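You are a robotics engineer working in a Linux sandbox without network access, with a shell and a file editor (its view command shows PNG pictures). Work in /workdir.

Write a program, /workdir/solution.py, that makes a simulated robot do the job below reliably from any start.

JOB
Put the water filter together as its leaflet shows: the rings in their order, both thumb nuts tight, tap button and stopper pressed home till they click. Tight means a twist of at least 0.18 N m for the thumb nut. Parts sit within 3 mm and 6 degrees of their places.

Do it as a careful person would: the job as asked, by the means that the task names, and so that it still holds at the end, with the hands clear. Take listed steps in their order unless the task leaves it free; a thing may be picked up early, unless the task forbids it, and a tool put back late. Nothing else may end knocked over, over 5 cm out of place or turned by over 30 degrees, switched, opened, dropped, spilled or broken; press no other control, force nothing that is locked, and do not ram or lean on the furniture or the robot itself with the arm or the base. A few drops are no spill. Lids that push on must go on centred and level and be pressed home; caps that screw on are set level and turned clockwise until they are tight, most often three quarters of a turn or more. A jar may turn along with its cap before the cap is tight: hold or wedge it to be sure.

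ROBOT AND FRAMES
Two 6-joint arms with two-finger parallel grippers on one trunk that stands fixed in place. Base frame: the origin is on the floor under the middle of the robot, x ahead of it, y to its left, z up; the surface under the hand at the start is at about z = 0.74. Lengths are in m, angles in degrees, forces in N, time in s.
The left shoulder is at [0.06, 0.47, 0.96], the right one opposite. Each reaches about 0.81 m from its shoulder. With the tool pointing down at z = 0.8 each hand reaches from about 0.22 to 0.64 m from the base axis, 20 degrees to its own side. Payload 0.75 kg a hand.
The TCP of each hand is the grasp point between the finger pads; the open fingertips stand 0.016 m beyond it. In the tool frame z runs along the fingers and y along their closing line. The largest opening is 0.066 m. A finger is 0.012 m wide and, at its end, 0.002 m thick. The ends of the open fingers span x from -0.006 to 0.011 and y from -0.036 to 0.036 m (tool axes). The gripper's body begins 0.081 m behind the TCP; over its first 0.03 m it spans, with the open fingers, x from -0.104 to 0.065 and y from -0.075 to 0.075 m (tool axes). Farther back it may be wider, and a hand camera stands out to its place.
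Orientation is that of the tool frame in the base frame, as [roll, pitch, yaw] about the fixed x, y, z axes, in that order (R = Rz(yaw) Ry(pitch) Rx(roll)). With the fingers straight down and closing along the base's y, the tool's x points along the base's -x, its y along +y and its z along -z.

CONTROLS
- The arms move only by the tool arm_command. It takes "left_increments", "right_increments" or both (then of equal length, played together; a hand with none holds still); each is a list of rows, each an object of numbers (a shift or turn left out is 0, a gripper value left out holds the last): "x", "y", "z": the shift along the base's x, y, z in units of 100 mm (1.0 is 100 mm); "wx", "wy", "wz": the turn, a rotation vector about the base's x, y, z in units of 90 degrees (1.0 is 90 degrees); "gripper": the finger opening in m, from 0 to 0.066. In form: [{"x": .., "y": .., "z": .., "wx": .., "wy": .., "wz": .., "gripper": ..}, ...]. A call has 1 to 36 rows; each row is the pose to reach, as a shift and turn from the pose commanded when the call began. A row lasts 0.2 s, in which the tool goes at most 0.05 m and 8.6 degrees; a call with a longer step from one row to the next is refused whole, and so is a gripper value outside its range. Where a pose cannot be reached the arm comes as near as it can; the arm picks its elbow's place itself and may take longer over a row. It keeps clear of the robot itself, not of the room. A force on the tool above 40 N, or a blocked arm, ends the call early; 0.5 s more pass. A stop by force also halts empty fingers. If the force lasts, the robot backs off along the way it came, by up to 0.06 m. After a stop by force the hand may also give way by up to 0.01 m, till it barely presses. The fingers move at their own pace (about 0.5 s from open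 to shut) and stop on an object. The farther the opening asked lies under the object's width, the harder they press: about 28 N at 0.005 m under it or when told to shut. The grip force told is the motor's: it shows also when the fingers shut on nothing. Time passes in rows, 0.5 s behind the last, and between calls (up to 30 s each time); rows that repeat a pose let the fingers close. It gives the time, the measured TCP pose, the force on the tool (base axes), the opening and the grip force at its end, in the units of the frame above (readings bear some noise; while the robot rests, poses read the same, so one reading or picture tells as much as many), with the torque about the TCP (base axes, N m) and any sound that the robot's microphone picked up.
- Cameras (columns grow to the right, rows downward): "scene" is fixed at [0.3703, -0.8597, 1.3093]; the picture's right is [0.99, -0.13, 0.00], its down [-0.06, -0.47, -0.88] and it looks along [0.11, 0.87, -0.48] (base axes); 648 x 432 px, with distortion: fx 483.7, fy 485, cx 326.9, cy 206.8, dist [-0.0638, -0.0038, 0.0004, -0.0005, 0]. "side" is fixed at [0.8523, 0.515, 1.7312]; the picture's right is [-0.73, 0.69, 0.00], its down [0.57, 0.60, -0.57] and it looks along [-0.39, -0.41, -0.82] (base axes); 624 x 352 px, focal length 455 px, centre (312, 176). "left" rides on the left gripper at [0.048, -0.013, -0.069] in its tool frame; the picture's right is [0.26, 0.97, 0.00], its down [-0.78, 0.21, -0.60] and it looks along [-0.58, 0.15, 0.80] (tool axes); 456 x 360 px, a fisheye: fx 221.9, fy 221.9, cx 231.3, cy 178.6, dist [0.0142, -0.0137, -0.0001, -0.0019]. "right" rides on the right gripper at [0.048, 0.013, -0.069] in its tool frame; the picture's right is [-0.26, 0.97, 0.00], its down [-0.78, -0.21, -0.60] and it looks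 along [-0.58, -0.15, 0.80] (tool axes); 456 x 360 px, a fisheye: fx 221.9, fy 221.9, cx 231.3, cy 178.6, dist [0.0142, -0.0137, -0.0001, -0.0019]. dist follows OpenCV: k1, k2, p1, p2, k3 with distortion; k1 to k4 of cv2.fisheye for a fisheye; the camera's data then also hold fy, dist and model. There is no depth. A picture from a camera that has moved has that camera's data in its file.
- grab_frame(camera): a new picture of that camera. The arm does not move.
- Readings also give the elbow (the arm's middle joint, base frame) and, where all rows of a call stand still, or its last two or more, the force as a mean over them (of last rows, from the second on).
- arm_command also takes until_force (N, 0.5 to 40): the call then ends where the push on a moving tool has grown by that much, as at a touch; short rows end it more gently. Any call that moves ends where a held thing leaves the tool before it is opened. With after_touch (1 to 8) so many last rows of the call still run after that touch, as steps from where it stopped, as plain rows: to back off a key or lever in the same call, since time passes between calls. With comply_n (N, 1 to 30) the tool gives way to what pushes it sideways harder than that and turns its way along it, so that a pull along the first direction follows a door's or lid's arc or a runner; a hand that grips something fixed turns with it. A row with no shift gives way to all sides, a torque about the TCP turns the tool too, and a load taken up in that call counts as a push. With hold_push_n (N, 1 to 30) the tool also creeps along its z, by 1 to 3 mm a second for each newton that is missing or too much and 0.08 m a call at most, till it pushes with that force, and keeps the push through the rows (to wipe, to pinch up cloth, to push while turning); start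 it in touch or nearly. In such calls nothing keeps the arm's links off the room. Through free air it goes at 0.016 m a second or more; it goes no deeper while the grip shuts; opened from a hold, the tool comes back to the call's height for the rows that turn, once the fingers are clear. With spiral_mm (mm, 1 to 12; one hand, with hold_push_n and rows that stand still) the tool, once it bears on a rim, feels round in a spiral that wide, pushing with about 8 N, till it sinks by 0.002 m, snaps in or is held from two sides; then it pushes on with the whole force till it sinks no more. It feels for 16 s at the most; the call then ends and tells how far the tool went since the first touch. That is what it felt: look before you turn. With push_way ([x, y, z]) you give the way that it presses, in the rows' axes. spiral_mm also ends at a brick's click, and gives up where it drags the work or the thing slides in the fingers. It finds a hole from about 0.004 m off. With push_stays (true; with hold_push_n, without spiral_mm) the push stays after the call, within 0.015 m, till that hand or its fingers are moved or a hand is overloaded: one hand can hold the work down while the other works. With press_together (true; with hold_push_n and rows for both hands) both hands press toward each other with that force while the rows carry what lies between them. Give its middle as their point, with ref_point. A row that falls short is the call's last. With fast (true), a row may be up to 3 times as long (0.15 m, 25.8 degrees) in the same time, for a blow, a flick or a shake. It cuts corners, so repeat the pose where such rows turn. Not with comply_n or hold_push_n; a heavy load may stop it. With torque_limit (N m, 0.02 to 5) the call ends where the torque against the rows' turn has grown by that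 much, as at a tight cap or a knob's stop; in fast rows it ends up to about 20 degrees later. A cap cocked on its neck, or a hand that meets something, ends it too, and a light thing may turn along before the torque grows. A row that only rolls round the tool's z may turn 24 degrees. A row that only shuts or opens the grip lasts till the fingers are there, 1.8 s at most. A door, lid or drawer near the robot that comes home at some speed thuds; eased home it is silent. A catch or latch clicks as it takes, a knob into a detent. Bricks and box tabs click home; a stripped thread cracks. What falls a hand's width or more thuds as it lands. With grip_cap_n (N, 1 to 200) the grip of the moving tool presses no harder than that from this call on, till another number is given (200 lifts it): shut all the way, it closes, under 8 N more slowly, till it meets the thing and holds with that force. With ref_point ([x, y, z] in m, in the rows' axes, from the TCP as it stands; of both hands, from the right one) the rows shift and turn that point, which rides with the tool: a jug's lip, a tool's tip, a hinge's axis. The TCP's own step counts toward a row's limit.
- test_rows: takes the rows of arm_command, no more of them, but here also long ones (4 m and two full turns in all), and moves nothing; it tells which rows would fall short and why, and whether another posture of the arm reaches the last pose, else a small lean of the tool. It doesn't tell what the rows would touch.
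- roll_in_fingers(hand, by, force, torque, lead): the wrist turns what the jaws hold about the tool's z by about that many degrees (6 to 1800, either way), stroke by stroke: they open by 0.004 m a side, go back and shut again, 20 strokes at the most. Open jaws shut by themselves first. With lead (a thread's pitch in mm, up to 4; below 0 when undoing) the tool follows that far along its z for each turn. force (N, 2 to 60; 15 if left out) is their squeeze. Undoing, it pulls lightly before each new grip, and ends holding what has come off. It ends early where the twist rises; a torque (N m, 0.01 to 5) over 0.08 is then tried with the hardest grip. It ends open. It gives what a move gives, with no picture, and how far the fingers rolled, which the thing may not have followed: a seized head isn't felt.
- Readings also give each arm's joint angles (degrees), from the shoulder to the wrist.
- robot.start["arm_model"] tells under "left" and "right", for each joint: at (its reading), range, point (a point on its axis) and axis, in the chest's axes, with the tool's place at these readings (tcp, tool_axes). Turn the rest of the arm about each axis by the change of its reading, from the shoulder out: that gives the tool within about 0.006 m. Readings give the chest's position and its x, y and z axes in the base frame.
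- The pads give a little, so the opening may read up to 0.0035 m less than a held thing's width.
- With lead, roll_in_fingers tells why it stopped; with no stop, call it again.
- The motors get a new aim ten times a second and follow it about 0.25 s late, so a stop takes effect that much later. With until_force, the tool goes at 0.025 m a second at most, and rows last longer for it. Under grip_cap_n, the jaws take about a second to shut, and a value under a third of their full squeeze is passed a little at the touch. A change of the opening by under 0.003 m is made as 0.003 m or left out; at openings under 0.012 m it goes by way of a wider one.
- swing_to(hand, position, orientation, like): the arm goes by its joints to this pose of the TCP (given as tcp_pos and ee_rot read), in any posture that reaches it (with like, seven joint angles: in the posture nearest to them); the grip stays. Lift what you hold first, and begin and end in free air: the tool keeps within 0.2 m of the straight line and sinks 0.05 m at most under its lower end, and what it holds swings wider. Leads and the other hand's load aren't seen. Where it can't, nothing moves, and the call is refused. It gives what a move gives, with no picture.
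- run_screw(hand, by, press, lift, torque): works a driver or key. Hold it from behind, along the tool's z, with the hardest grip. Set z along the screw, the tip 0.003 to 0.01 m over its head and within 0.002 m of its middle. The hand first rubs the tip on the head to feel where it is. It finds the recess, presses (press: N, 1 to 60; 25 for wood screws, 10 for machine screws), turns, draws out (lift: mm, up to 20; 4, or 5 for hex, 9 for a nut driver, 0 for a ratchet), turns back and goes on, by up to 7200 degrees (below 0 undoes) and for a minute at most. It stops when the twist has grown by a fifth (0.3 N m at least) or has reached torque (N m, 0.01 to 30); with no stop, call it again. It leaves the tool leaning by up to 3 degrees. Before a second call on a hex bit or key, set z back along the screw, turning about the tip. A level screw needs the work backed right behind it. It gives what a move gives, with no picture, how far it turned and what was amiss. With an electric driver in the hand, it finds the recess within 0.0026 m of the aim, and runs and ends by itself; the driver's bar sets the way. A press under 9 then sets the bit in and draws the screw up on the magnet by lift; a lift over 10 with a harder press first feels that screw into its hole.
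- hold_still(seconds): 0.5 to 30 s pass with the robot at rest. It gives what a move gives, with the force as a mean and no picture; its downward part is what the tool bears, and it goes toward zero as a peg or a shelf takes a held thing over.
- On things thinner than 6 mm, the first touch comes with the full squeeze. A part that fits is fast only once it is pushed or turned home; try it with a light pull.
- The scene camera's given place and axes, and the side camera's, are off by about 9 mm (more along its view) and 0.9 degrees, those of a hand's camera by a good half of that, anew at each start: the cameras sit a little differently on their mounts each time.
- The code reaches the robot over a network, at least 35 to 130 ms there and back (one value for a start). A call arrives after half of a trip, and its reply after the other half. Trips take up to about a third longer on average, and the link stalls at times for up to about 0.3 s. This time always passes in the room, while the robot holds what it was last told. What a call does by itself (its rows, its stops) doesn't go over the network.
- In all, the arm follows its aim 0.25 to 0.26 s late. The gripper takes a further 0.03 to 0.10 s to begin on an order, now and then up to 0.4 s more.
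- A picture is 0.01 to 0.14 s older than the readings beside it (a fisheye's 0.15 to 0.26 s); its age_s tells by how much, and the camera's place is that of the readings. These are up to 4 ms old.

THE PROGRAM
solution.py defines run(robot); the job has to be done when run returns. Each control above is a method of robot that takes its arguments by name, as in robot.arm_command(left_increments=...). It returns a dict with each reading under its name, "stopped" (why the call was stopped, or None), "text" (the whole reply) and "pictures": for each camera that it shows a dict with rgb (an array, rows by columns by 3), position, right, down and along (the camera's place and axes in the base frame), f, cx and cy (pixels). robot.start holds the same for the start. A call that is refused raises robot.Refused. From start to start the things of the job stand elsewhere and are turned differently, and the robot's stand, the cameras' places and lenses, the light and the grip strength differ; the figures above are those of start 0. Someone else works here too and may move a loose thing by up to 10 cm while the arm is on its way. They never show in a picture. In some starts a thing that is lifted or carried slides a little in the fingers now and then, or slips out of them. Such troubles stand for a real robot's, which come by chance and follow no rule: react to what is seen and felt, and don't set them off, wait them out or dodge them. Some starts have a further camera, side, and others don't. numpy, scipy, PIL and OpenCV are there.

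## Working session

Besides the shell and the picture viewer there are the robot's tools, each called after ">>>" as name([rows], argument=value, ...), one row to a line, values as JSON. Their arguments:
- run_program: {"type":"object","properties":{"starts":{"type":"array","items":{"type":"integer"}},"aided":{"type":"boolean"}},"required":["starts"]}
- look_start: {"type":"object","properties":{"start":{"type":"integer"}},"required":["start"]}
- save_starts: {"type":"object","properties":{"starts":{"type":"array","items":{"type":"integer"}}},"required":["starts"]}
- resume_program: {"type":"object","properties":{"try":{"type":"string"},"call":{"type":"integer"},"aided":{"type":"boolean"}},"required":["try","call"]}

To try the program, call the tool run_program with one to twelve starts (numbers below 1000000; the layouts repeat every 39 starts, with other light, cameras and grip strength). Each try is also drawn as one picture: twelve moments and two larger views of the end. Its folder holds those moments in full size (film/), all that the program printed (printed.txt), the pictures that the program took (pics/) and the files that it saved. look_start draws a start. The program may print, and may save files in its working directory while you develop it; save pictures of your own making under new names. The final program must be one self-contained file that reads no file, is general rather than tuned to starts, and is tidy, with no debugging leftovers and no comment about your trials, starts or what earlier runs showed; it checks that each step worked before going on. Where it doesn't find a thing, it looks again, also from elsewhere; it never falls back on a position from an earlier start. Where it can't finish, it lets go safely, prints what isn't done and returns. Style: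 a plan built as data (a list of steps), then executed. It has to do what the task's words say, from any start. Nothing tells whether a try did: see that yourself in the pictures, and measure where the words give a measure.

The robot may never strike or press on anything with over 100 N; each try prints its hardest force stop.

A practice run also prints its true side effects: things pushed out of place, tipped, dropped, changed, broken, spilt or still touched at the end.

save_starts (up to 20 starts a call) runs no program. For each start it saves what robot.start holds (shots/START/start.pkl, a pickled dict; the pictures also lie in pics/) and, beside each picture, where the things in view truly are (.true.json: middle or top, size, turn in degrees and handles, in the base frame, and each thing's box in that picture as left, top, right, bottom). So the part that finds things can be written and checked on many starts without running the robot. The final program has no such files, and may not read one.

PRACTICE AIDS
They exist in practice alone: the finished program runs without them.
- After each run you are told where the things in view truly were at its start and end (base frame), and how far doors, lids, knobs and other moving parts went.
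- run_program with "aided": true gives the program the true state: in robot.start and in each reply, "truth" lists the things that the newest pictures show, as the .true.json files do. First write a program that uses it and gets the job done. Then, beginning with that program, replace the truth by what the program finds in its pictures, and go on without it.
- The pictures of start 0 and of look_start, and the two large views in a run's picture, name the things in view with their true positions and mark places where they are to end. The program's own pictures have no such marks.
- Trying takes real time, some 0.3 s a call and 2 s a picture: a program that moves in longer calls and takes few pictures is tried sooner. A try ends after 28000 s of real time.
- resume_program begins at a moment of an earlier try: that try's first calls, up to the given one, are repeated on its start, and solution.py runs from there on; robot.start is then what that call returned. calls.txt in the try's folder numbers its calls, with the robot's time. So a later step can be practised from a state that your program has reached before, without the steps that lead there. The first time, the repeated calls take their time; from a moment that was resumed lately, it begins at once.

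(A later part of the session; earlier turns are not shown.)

```bash
cd /workdir; ls; wc -l src/*.py; cat mk.sh; cat exp/e40.py; cat exp/log.py; cat ed.py
```

```text
__pycache__
an1.py
cal1.py
cal2.out
cal2.pkl
cal2.py
cal3.py
cal4.py
cal5.py
cals.json
col1.py
dev.py
dev_fit.py
ed.py
exp
fing.pkl
fing1.py
fing2.py
fing3.pkl
fing3.py
fing4.py
fing5.py
fing6.py
fr1.py
fr2.py
g1.py
g2.py
lib_dev.py
mk.sh
par.sh
pics
rooms
runs
shots
shp1.pkl
shp1.py
shp2.py
shp3.py
solution.py
src
start0
stiff1.py
stiff2.py
stiff3.py
summ.py
sv1.py
t1.py
t2.py
t3.py
t4.py
t5.py
t6.py
t7.py
t8.py
u1.py
u10.py
u11.py
u12.py
u13.py
u14.py
u2.py
u3.py
u4.py
u5.py
u6.py
u7.py
u8.py
u9.py
v
w1.py
w2.py
w3.py
w4.py
w5.py
w6.py
   110 src/a_geom.py
    91 src/b_kinematics.py
   135 src/c_camera.py
    98 src/d_shapes.py
   200 src/e_fitting.py
   170 src/f_arm.py
   136 src/g_room.py
   211 src/h_grasps.py
   266 src/i_survey.py
    45 src/j_plan.py
   180 src/k_looking.py
   391 src/l_handling.py
  2033 total
#!/bin/bash
cd /workdir; cat src/*.py exp/log.py "$@" > solution.py; python -m py_compile solution.py
_t=Assembler.tighten
def _t2(s,step):
    OPT.update(push=0 if step.place[1]>0 else 8); return _t(s,step)
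Assembler.tighten=_t2


# ======== development trace
import pickle, time, functools, traceback, sys
np.set_printoptions(suppress=True,linewidth=200)
def say(*a): open('out.txt','a').write('  '*DEPTH[0]+' '.join(str(np.round(x,2)) if isinstance(x,(np.ndarray,float)) else str(x) for x in a)+'\n')
DEPTH=[0]; SNAPS=[]; G={}
class Logged:
    def __init__(s,r): s.r=r; s.start=r.start; s.Refused=r.Refused; s.log=[('start',{},dict(r.start))]; s.time=0; s.truth=[]; G['robot']=s
    def __getattr__(s,n):
        def f(**k):
            r=getattr(s.r,n)(**k); d=dict(r); d.pop('text',None)
            if d.get('pictures'): d['pictures']={c:{**p,'rgb':cv2.imencode('.png',np.asarray(p['rgb'],np.uint8))[1]} for c,p in d['pictures'].items()}
            s.log.append((n,k,d)); s.time=r.get('time',s.time)
            if n=='grab_frame': s.truth=r.get('truth') or []
            if r.get('heard') or r.get('stopped'): say('!!',len(s.log)-1,r.get('heard'),r.get('stopped'))
            return r
        return f
    def done(s): pickle.dump(s.log,open('log.pkl','wb')); pickle.dump(SNAPS,open('snaps.pkl','wb'))
def brief(x):
    if isinstance(x,Thing): return f"{x.kind.name}{(x.place*1e3).round(1).tolist()}t{tilt_of(x.pose):.0f}"
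    if isinstance(x,Arm): return x.name
    if isinstance(x,Move): return f"{x.arm.name} lean{180-tilt_of(x.tool):.0f} c{x.cost:.1f} ->{'FINAL' if x.stop.final else (x.stop.pose[:3,3].round(2).tolist(),round(tilt_of(x.stop.pose)))}"
    if isinstance(x,Step): return f"{x} {x.place[1]}"
    if isinstance(x,(float,np.floating)): return f"{x:.4g}"
    if isinstance(x,tuple): return ' '.join(map(brief,x))
    if isinstance(x,Kind): return x.name
    return ''
def snap(name,args):
    w=G.get('w')
    if w: SNAPS.append(dict(name=name,call=len(G['robot'].log),args=[brief(a) for a in args],errors=[a.calibration.errors.copy() for a in w.arms],board=w.room.board,backdrop=None,
        things=[(t.kind.name,t.pose.copy(),[a.calibration for a in w.arms].index(t.holder) if t.holder else None,t in w.built.values()) for t in w.room.things],
        thing=[(a.kind.name,a.pose.copy()) for a in args if isinstance(a,Thing)]))
def traced(f,name,head=True,after=None):
    @functools.wraps(f)
    def g(*a,**k):
        snap(name,a); t=time.process_time()
        if head: say(f"{name} [{len(G['robot'].log)} {G['robot'].time:.0f}s]",' '.join(filter(None,map(brief,a))))
        DEPTH[0]+=head
        try: r=f(*a,**k)
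        except Exception as e:
            if not getattr(e,'told',0): say('XX',name,type(e).__name__,e); e.told=1
            raise
        finally: DEPTH[0]-=head
        if not head or after: say(f"={name}",brief(r),after(r,*a) if after else '',f'cpu{time.process_time()-t:.0f}' if time.process_time()-t>3 else '')
        return r
    return g
def true_near(name,p):
    c=[o for o in G['robot'].truth if o['name']==name and 'centre' in o]
    o=min(c,key=lambda o:norm(np.array(o['centre'])-p),default=None)
    return f"true{((np.array(o['centre'])-p)*1e3).round(1).tolist()}t{o['tilt']}" if o else ''
for n in ('survey','search','draw_base','fetch','prepare','fit','press','tighten','recover','pick','set_down','find_base_again','line_up'): setattr(Assembler,n,traced(getattr(Assembler,n),n))
Assembler.inspect=traced(Assembler.inspect,'inspect',False,lambda r,w,t:('from '+brief(t)+' '+true_near(t.kind.name,(r or t).place)))
Assembler.check=traced(Assembler.check,'check',False,lambda r,w,s,p,v:f"{len(v)} miss{((p.place-w.goal(s,[]).pose[:3,3])*1e3).round(1)} a{G['a']:.2f} "+true_near(p.kind.name,p.place))
Assembler.see_in_hand=traced(Assembler.see_in_hand,'see_in_hand',False,lambda r,w,a,v:f"{(a.held.place*1e3).round(1)} ax{np.degrees(np.arcsin(a.held.axis[:2])).round(1)} a{agreement([v],a.held):.2f} op{a.opening*1e3:.1f}")
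Assembler.base_stands=traced(Assembler.base_stands,'base_stands',False,lambda r,w,v:f"{r} a{G['a']:.2f}")
Assembler.measure_base=traced(Assembler.measure_base,'measure_base',False,lambda r,w,v,g:f"{r} {(w.base.place[:2]*1e3).round(1)} {deg(math.atan2(w.base.pose[1,0],w.base.pose[0,0])):.1f} a{G['a']:.2f}")
Arm.close_in=traced(Arm.close_in,'close_in',False,lambda r,a,g,p,*w:f"aside{((carry(a.tool,p)-carry(g,p))[:2]*1e3).round(1)}")
Arm.lower=traced(Arm.lower,'lower',False)
plan_move=traced(plan_move,'plan_move',False); plan_fetch=traced(plan_fetch,'plan_fetch',False); find_blocker=traced(find_blocker,'find_blocker',False)
plan_stroke=traced(plan_stroke,'plan_stroke',False,lambda r,*a:f"{len(r[1])*4}deg lean{180-tilt_of(r[1][0]):.0f}")
_rec=recognise
def recognise(*a,**k):
    r=_rec(*a,**k)
    if k.get('guess'): say('rec',brief(r))
    return r
_agr=agreement
def agreement(*a,**k): G['a']=_agr(*a,**k); return G['a']
_run=run; _init=Assembler.__init__
def _i(s,r): _init(s,r); G['w']=s
Assembler.__init__=_i
def run(robot):
    robot=Logged(robot)
    try: _run(robot)
    except Exception: say(traceback.format_exc()); print('CRASH')
    finally: say('turned',list(G['w'].turned.values()),'cpu',time.process_time()); robot.done()
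OPT=dict(skip=1,push=0)
def true_of(name,p):
    c=[o for o in G['robot'].truth if o['name']==name and 'centre' in o]
    o=min(c,key=lambda o:norm(np.array(o['centre'])-p),default=None)
    return f"true{o['centre']} yaw{o['yaw']}" if o else ''
def _st(r,w,a,n,c,p):
    m=[x[2] for x in G['robot'].log[-4:] if x[0]=='arm_command' and 'torque_limit' in x[1]][-1]
    return f"{r}/{c} p{p} {(n.place*1e3).round(1)} a{G['a']:.2f} off{((carry(a.tool,PINCH)-n.place)*1e3).round(1)} M{m[a.name+'_moment'][2]} "+true_of('thumb nut',n.place)
Assembler.stroke=traced(Assembler.stroke,'stroke',False,_st)
def sub(p,a,b,end=None):
    p='/workdir/src/'+[f for f in __import__('os').listdir('/workdir/src') if f[0]==p][0] if len(p)==1 else p
    s=open(p).read()
    if end is not None:
        assert s.count(a)==1,(p,a,s.count(a)); i=s.index(a); j=s.index(end,i+1) if end else len(s); s=s[:i]+b+s[j:]
    else:
        assert s.count(a)==1,(p,a,s.count(a)); s=s.replace(a,b)
    open(p,'w').write(s)
```

```bash
cd /workdir; cat src/a_geom.py src/b_kinematics.py src/c_camera.py src/d_shapes.py
```

```text
import math
from dataclasses import dataclass, field, replace

import cv2
import numpy as np
from scipy.linalg import block_diag
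from scipy.ndimage import map_coordinates, maximum_filter
from scipy.optimize import minimize
from scipy.signal import fftconvolve
from scipy.sparse.csgraph import dijkstra
from scipy.spatial import ConvexHull, cKDTree
from scipy.spatial.transform import Rotation

# ---------------------------------------------------------------- geometry

UP = np.array([0.0, 0.0, 1.0])
CORNERS = 0.012 * np.array([[1, 0, 0], [-1, 0, 0], [0, 1, 0], [0, -1, 0]])
HANDS = ("left", "right")
rad, deg = math.radians, math.degrees
norm = np.linalg.norm


def unit(v):
    return np.asarray(v, float) / max(norm(v), 1e-12)


def turn(vector):
    """Rotation matrix of a rotation vector."""
    return cv2.Rodrigues(np.asarray(vector, float))[0]


def turn_vector(matrix):
    return Rotation.from_matrix(matrix).as_rotvec()


def turn_onto(a, b):
    """The smallest rotation that takes direction a to direction b."""
    axis = np.cross(a, b)
    if norm(axis) < 1e-9:
        axis = np.cross(a, [1.0, 0.0, 0.0] if abs(a[0]) < 0.9 else [0.0, 1.0, 0.0])
    return turn(unit(axis) * angle_between(a, b))


def angle_between(a, b):
    return math.atan2(norm(np.cross(a, b)), float(np.dot(a, b)))


def skew(v):
    return np.array([[0.0, -v[2], v[1]], [v[2], 0.0, -v[0]], [-v[1], v[0], 0.0]])


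def pose(position=(0.0, 0.0, 0.0), rotation=None):
    T = np.eye(4)
    T[:3, 3] = position
    if rotation is not None:
        T[:3, :3] = rotation
    return T


def inverse(T):
    return pose(-T[:3, :3].T @ T[:3, 3], T[:3, :3].T)


def carry(T, points):
    """Points given in frame T, expressed in the outer frame; for many frames, one set of points for each."""
    return np.asarray(points, float) @ np.swapaxes(T[..., :3, :3], -1, -2) + (T[:3, 3] if T.ndim == 2 else T[:, None, :3, 3])


def shifted(T, shift):
    T = T.copy()
    T[..., :3, 3] += shift
    return T


def spun(angle):
    return pose(rotation=turn(angle * UP))


def nudged(T, step):
    """T moved by a small shift and turn, both given in its own axes."""
    return T @ pose(step[:3], turn(step[3:]))


def difference(A, B):
    """The step, in the axes of A, that takes A to B."""
    D = inverse(A) @ B
    return np.r_[D[:3, 3], turn_vector(D[:3, :3])]


def adjoint(T):
    """Maps a step in the axes of T to the same motion as a step in the outer frame."""
    A = np.zeros((6, 6))
    A[:3, :3] = A[3:, 3:] = T[:3, :3]
    A[:3, 3:] = skew(T[:3, 3]) @ T[:3, :3]
    return A


def turned_about(T, point, vector):
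    R = turn(vector)
    return pose(point + R @ (T[:3, 3] - point), R @ T[:3, :3])


def slanted(tilt, heading):
    return turn(heading * UP) @ turn([0, rad(tilt), 0]) @ UP


def tilt_of(T):
    return deg(angle_between(T[:3, 2], UP))


# ---------------------------------------------------------------- arm kinematics

UPPER_ARM = np.array([0.0596, 0.0, 0.3])
FOREARM, WRIST_TO_TCP = 0.3, 0.1997
LINKS = np.array([[0, 0, 0], [0, 0, 0], UPPER_ARM, [0, 0, 0], [0, 0, FOREARM], [0, 0, 0]], float)
JOINT_AXES = (2, 1, 1, 2, 1, 2)
LEEWAY = rad(7)


def joint_frames(angles):
    """The frames after each joint and that of the tool, from the shoulder; for one posture or many."""
    angles = np.asarray(angles, float)
    frames, T = [], np.eye(4)
    for joint, axis in enumerate(JOINT_AXES):
        a, b = (axis + 1) % 3, (axis + 2) % 3
        step = np.tile(pose(LINKS[joint]), angles.shape[:-1] + (1, 1))
        step[..., a, a] = step[..., b, b] = np.cos(angles[..., joint])
        step[..., b, a] = np.sin(angles[..., joint])
        step[..., a, b] = -step[..., b, a]
        T = T @ step
        frames.append(T)
    return frames + [T @ pose(WRIST_TO_TCP * UP)]


def jacobian(angles):
    """Shift and turn of the tool, in the shoulder's axes, for each joint's turn."""
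    *frames, tool = joint_frames(angles)
    axes = np.array([T[:3, axis] for T, axis in zip(frames, JOINT_AXES)])
    origins = np.array([T[:3, 3] for T in frames])
    return np.hstack([np.cross(axes, tool[:3, 3] - origins), axes]).T


def joint_angles(T):
    """The posture (elbow up, wrist bent forward) for tool poses from the shoulder; NaN beyond reach."""
    wrist = T[..., :3, 3] - WRIST_TO_TCP * T[..., :3, 2]
    upper, crank = norm(UPPER_ARM), math.atan2(UPPER_ARM[0], UPPER_ARM[2])
    bend = ((wrist ** 2).sum(-1) - upper ** 2 - FOREARM ** 2) / (2 * upper * FOREARM)
    bend = np.arccos(np.where(abs(bend) < 1, bend, np.nan))
    lean = (np.arctan2(np.hypot(wrist[..., 0], wrist[..., 1]), wrist[..., 2])
            - np.arctan2(FOREARM * np.sin(bend), upper + FOREARM * np.cos(bend)))
    arm = [np.arctan2(wrist[..., 1], wrist[..., 0]), lean - crank, bend + crank]
    forearm = joint_frames(np.stack(arm + [np.zeros_like(bend)] * 3, -1))[2]
    M = np.swapaxes(forearm[..., :3, :3], -1, -2) @ T[..., :3, :3]
    return np.stack(arm + [np.arctan2(M[..., 1, 2], M[..., 0, 2]), np.arccos(np.clip(M[..., 2, 2], -1, 1)),
                           np.arctan2(M[..., 2, 1], -M[..., 2, 0])], -1)


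def comfort(angles):
    """How far postures stay from the joints' ends, a stretched elbow and a straight wrist; below 0 they are barred."""
    low, high = np.radians([[-120, -95, 21, -150, 14, -168], [120, 69.5, 168, 150, 122, 168]])
    return np.nan_to_num(np.minimum(angles - low, high - angles).min(-1), nan=-1.0)


class Calibration:
    """How an arm truly stands for its readings: joint offsets, then shoulder and camera mount errors."""

    def __init__(self, shoulder, mount):
        self.shoulder, self.read_mount = pose(shoulder), mount
        self.errors, self.expected = np.zeros(18), np.zeros(18)
        self.spread = np.repeat([0.015, 0.05, 0.003, 0.007, 4e-4, 0.002], 3)

    def root(self):
        return nudged(self.shoulder, self.errors[6:12])

    def mount(self):
        return nudged(self.read_mount, self.errors[12:])

    def frames(self, angles):
        root = self.root()
        return [root @ T for T in joint_frames(angles + self.errors[:6])]

    def tool(self, angles):
        return self.frames(angles)[-1]

    def angles(self, tool):
        return joint_angles(inverse(self.root()) @ tool) - self.errors[:6]

    def read_tool(self, angles):
        return self.shoulder @ joint_frames(angles)[-1]

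    def read_angles(self, tool):
        return joint_angles(inverse(self.shoulder) @ tool)

    def camera_slopes(self, angles):
        """Derivative of the camera's pose, as a step in its own axes, by the errors."""
        true = angles + self.errors[:6]
        tool, mount = joint_frames(true)[-1], self.mount()
        joints = adjoint(inverse(mount)) @ np.kron(np.eye(2), tool[:3, :3].T) @ jacobian(true)
        return np.hstack([joints, adjoint(inverse(tool @ mount)), np.eye(6)])


# ---------------------------------------------------------------- cameras

# A finger in the tool frame, y counted outward from its pad: three outline edges, and two convex blocks.
FINGER_EDGES = 1e-3 * np.array([[[8.3, 2.9, 13.5], [13.8, 15.0, -14.6]],
                                [[5.3, 0.1, 15.9], [-0.1, 0.0, 15.6]],
                                [[-2.7, 0.2, 13.3], [-23.2, 6.1, -42.2]]])
FINGER_BLOCKS = [1e-3 * np.array(corners) for corners in (
    [[7.4, 0, 16], [-1.9, 0, 15.6], [7.8, 1.9, 16], [-1.9, 1.9, 15.6], [-28.2, 7.6, -57], [-28.2, 27, -42],
     [19.7, 27, -42], [21.5, 8, -57], [-28.2, 8, -80], [-28.2, 27, -80], [21, 27, -80], [21, 8, -80]],
    [[x, y, z] for y in (6, 27) for x, z in ((15, -38), (25, -45), (29, -52), (28, -60), (21, -68), (10, -60))])]
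FINGER_PLANES = [np.unique(ConvexHull(corners).equations.round(6), axis=0) for corners in FINGER_BLOCKS]

COLOURS = {
    "blue": lambda r, g, b: ((b - r) / b - 0.05) / 0.2,
    "red": lambda r, g, b: np.minimum(((r - g) / r - 0.08) / 0.1, ((b - g) / r + 0.12) / 0.08),
    "yellow": lambda r, g, b: ((g - b - 1.2 * (r - g).clip(0)) / g - 0.15) / 0.15,
    "black": lambda r, g, b: np.minimum((150 - r) / 40, (0.35 - abs(r - b) / r) / 0.1),
    "white": lambda r, g, b: np.minimum((b - 80) / 40, (0.3 - abs(r - b) / r) / 0.15),
}
TINTS = ("blue", "red", "yellow", "black")


class Picture:
    """One picture with its lens. Points are in the camera's own frame."""

    def __init__(self, data):
        self.rgb = np.asarray(data["rgb"], np.uint8)
        self.height, self.width = self.rgb.shape[:2]
        self.focal = np.array([data["f"], data.get("fy", data["f"])], float)
        self.centre = np.array([data["cx"], data["cy"]], float)
        self.fisheye = data.get("model") == "fisheye"
        self.dist = np.asarray(data.get("dist", np.zeros(5)), float)
        axes = np.column_stack([data["right"], data["down"], data["along"]])
        self.read_pose = pose(data["position"], Rotation.from_matrix(axes).as_matrix())
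        self.smooth = cv2.GaussianBlur(self.rgb.astype(np.float32), (0, 0), 0.7)
        self.likenesses = {}

    def project(self, P):
        P = np.asarray(P, float)
        k = self.dist
        if self.fisheye:
            r = np.hypot(P[..., 0], P[..., 1]) + 1e-12
            a = np.minimum(np.arctan2(r, P[..., 2]), 1.35)
            s = a * a
            xy = P[..., :2] * (a * (1 + s * (k[0] + s * (k[1] + s * (k[2] + s * k[3])))) / r)[..., None]
        else:
            x, y = np.moveaxis(np.clip(P[..., :2] / np.maximum(P[..., 2:], 1e-6), -1.1, 1.1), -1, 0)
            s = x * x + y * y
            gain = 1 + s * (k[0] + s * (k[1] + s * k[4]))
            xy = np.stack([x * gain + 2 * k[2] * x * y + k[3] * (s + 2 * x * x),
                           y * gain + k[2] * (s + 2 * y * y) + 2 * k[3] * x * y], -1)
        return xy * self.focal + self.centre

    def rays(self, pixels):
        pixels = np.asarray(pixels, float).reshape(-1, 1, 2)
        K = np.array([[self.focal[0], 0, self.centre[0]], [0, self.focal[1], self.centre[1]], [0, 0, 1]])
        undistort = cv2.fisheye.undistortPoints if self.fisheye else cv2.undistortPoints
        xy = undistort(pixels, K, self.dist).reshape(-1, 2)
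        rays = np.column_stack([xy, np.ones(len(xy))])
        return rays / norm(rays, axis=1, keepdims=True)

    def slopes(self, P):
        """Derivative of the pixel by the point, as an array [point, pixel axis, space axis]."""
        steps = 1e-5 * np.eye(3)[:, None]
        return np.moveaxis(self.project(P + steps) - self.project(P), 0, -1) / 1e-5

    def contains(self, pixels, margin=3):
        inside = np.all((pixels > margin) & (pixels < [self.width - margin, self.height - margin]), axis=-1)
        return inside & ((not self.fisheye) | (norm(pixels - self.centre, axis=-1) < 1.06 * self.focal[0] - margin))

    def sample(self, pixels, image=None):
        image = self.smooth if image is None else image
        return cv2.remap(image, pixels.astype(np.float32), None, cv2.INTER_LINEAR, borderMode=cv2.BORDER_REPLICATE)

    def likeness(self, colour):
        """For each pixel, from 0 to 1, how much it looks like a part of this colour."""
        if colour not in self.likenesses:
            self.likenesses[colour] = COLOURS[colour](*np.moveaxis(self.smooth + 8, -1, 0)).clip(0, 1).astype(np.float32)
        return self.likenesses[colour]


def behind_fingers(eye, points, opening, margin=0.001):
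    """Which points (tool frame) a finger hides from the eye."""
    hidden = np.zeros(len(points), bool)
    for side in (1, -1):
        start, end = (p * [1, side, 1] - [0, opening / 2, 0] for p in (eye, points))
        for planes in FINGER_PLANES:
            outside = planes[:, :3] @ start + planes[:, 3] - margin
            rate = (end - start) @ planes[:, :3].T + 1e-12
            crossing = -outside / rate
            enter = np.where(rate < 0, crossing, 0).max(1)
            hidden |= enter < np.where(rate > 0, crossing, 1).min(1).clip(max=1)
    return hidden


def finger_outline(picture, mount, opening):
    """Points along the fingers' outline in the tool frame, and the outward normals of their pixels."""
    points, normals = [], []
    for side in (1, -1):
        for (start, end), count, sense in zip(FINGER_EDGES, (14, 7, 21), (1, -1, -1)):
            line = (np.linspace(start, end, count) + [0, opening / 2, 0]) * [1, side, 1]
            tangent = np.gradient(picture.project(carry(inverse(mount), line)), axis=0)
            points.append(line)
            normals.append(tangent[:, ::-1] * [1, -1] * side * sense / norm(tangent, axis=1, keepdims=True))
    return np.vstack(points), np.vstack(normals)


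def mount_from_fingers(pictures, mount, opening):
    """The camera's true pose in the tool frame, from the dark outline of the fingers in its pictures."""
    picture, given = pictures[0], mount
    shade = np.mean([np.log(each.smooth[..., 0] + 15) for each in pictures], axis=0)
    points, normals = finger_outline(picture, mount, opening)
    across = normals * picture.focal / norm(points - mount[:3, 3], axis=1, keepdims=True)
    for step, count in ((0.002, 9), (0.001, 5), (0.0005, 4)):
        shifts = step * (np.indices((2 * count + 1,) * 3).reshape(3, -1).T - count)
        pixels = picture.project((points - mount[:3, 3] - shifts[:, None]) @ mount[:3, :3])
        rise = picture.sample(pixels + step * across, shade) - picture.sample(pixels - step * across, shade)
        near_tips = rise.clip(0, 0.7).reshape(len(shifts), 2, 6, 7)[:, :, :4].mean(3)
        mount = shifted(mount, shifts[np.log(near_tips + 0.03).sum((1, 2)).argmax()])
    shade = np.mean([each.smooth[..., 0] for each in pictures], axis=0)
    along = np.arange(-2.5, 2.6, 0.25)
    stiffness = np.diag([0.0] * 3 + [0.007 ** -2] * 3)
    for _ in range(5):
        P = carry(inverse(mount), points)
        rise = np.diff(picture.sample(picture.project(P)[:, None] + normals[:, None] * along[:, None], shade)).clip(0)
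        peak = (rise - 0.6 * rise.max(1, keepdims=True)).clip(0) + 1e-9
        offset = peak @ (along[1:] - 0.125) / peak.sum(1)
        weight = (rise.max(1) / 3).clip(0, 1) / (1 + (offset / 0.7) ** 2)
        push = np.einsum("ni,nij->nj", normals, picture.slopes(P))
        J = -np.hstack([push, np.cross(P, push)])
        mount = nudged(mount, np.linalg.solve((J.T * weight) @ J + stiffness,
                                              J.T @ (weight * offset) + stiffness @ difference(mount, given)))
    return mount


# ---------------------------------------------------------------- shapes

TABLE, BOARD = 0.740, 0.752


class Kind:
    """A sort of part, made of upright tubes: inner and outer radius, bottom, top, x, y (mm).

    The grip is given by its width, its height and its distance from the axis. Clearness is how well its edges show."""

    def __init__(self, name, colour, tubes, grip=(0, 0, 0), glass=(), count=2, two_faced=False, clearness=1.0):
        self.name, self.colour, self.count, self.two_faced, self.clearness = name, colour, count, two_faced, clearness
        self.solids = 1e-3 * np.array([list(tube) + [0] * (6 - len(tube)) for tube in [*tubes, *glass]], float)
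        self.tubes = self.solids[:len(tubes)]
        self.width, self.grip_height, self.grip_radius = 1e-3 * np.array(grip)
        self.radius = self.tubes[:, 1].max()
        self.bottom, self.top = self.tubes[:, 2].min(), self.tubes[:, 3].max()
        self.extent = math.hypot(self.radius, max(self.top, -self.bottom))
        self.rims = self._rims()

    def _rims(self):
        """Points along all circular edges: place, tangent, outward direction, spacing."""
        rows = []
        for inner, outer, low, high, x, y in self.tubes:
            for radius, outward in ((outer, 1), (inner, -1)) if inner else ((outer, 1),):
                count = int(np.clip(radius / 0.0005, 12, 96))
                angle = (np.arange(count) + 0.5) * 2 * math.pi / count
                spoke = np.column_stack([np.cos(angle), np.sin(angle), np.zeros(count)])
                for z, upward in ((low, -1), (high, 1)):
                    rows.append(np.column_stack([radius * spoke + [x, y, z], np.cross(UP, spoke),
                                                 outward * spoke + upward * UP,
                                                 np.full(count, radius * 2 * math.pi / count)]))
        rows = np.vstack(rows)
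        beside = 2e-4 * rows[:, 6:9] * [1, 1, -1]
        return rows[np.minimum(self.distance(rows[:, :3] + beside, self.tubes), self.distance(rows[:, :3] - beside, self.tubes)) > 0]

    def edges(self, eye):
        """The rims and the side outlines that can be seen from the eye, in the same form."""
        rows = [self.rims]
        for _, outer, low, high, x, y in self.tubes:
            distance, count = math.hypot(eye[0] - x, eye[1] - y), min(int((high - low) / 0.003), 24)
            for side in (-1, 1) if distance > outer and count else ():
                angle = math.atan2(eye[1] - y, eye[0] - x) + side * math.acos(outer / distance)
                c, s, step = math.cos(angle), math.sin(angle), (high - low) / count
                rows.append(np.array([[x + outer * c, y + outer * s, low + (i + 0.5) * step, 0, 0, 1, c, s, 0, step]
                                      for i in range(count)]))
        rows = np.vstack(rows)
        return rows[self.depth(eye, rows[:, :3] + 3e-4 * rows[:, 6:9]) < 1e-5]

    def depth(self, eye, points, beyond=0.0):
        """How far the lines from the eye to the points, and so much beyond, run inside the body."""
        inner, outer, low, high = self.tubes.T[:4]
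        way = points - eye
        length = norm(way, axis=1, keepdims=True)
        way = way / length + 1e-12
        first, second = (low - eye[2]) / way[:, 2:], (high - eye[2]) / way[:, 2:]
        enter, leave = np.minimum(first, second).clip(0), np.minimum(np.maximum(first, second), length + beyond)
        offset = eye[:2] - self.tubes[:, 4:]
        flat = (way[:, :2] ** 2).sum(1, keepdims=True)
        nearest = -(way[:, :2] @ offset.T) / flat
        total = 0.0
        for radius, sign in ((outer, 1), (inner, -1)):
            half = np.sqrt((nearest ** 2 - ((offset ** 2).sum(1) - radius ** 2) / flat).clip(0))
            total = total + sign * (np.minimum(leave, nearest + half) - np.maximum(enter, nearest - half)).clip(0)
        return total.sum(1)

    def distance(self, points, tubes=None):
        """Distance of points from the body; negative inside."""
        inner, outer, low, high, x, y = (self.solids if tubes is None else tubes).T
        radius, z = np.hypot(points[..., :1] - x, points[..., 1:2] - y), points[..., 2:]
        across, along = np.maximum(radius - outer, np.where(inner > 0, inner - radius, -1)), np.maximum(low - z, z - high)
        return (np.hypot(across.clip(0), along.clip(0)) + np.maximum(across, along).clip(max=0)).min(-1)


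RODS = Kind("rods", None, [(0, 3.8, 133.4, 219.2, 0, 39), (0, 3.8, 133.4, 219.2, 0, -39)])
TAP = Kind("tap", None, [(0, 11, 39, 62.4, 116.1), (0, 3.3, 62.4, 75, 116.1)])
BASE = Kind("base", None, [(0, 87.7, 0, 38), (0, 85, 38, 123.4), (0, 88.1, 123.4, 133.4), (76, 78.7, 133.4, 142.8),
                           *1e3 * RODS.tubes, *1e3 * TAP.tubes], glass=[(0, 13, 22, 60, 100)], count=1)
BUTTON = Kind("tap button", "red", [(3.8, 13.25, -9, 3), (0, 13.25, 3, 6.3), (0, 12.1, 6.3, 9.2)], grip=(26, 0, 0), count=1)
SEAT = Kind("rubber seat", "blue", [(5.9, 28, -4.5, 4.5)], grip=(56, 2, 0), two_faced=True)
MINERAL = Kind("mineral ring", "red", [(5.8, 20, -9, 9)], grip=(40, 0, 0), two_faced=True)
CARBON = Kind("carbon ring", "black", [(5.8, 19.9, -9, 9)], grip=(40, 0, 0), two_faced=True)
SAND = Kind("sand ring", "yellow", [(5.7, 20, -9, 9)], grip=(40, 0, 0), two_faced=True)
CANDLE = Kind("ceramic candle", "white", [(22, 26.8, -31, 28.3), (4.1, 24.4, 25, 31)], grip=(54, 14, 0), clearness=0.7)
NUT = Kind("thumb nut", "blue", [(3.9, 9, -8, -4), (3.9, 14.3, -4, 8)], grip=(29, 1, 0))
TANK = Kind("upper tank", None, [(81.7, 86.4, -52.5, -42), (82, 86.4, 40, 52)], grip=(5, 36, 84),
            glass=[(82, 86, -42, 40)], count=1, two_faced=True)
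LID = Kind("tank lid", None, [(0, 79, -17, -8), (0, 88.1, -8, -5), (14.3, 18.3, -5, 17)], grip=(37, 6, 0), count=1)
STOPPER = Kind("filler stopper", "blue", [(0, 13, -12.5, -2), (0, 19, -2, 12)], grip=(38, 6, 0), count=1)
KINDS = (BASE, BUTTON, SEAT, MINERAL, CARBON, SAND, CANDLE, NUT, TANK, LID, STOPPER)


def lying(kind, place, axis, ground):
    """The pose of a part at a place, with its axis along a direction and its lowest point on the ground."""
    rotation = turn_onto(UP, axis)
    return pose([*place[:2], ground - (kind.rims[:, :3] @ rotation[2]).min()], rotation)
```

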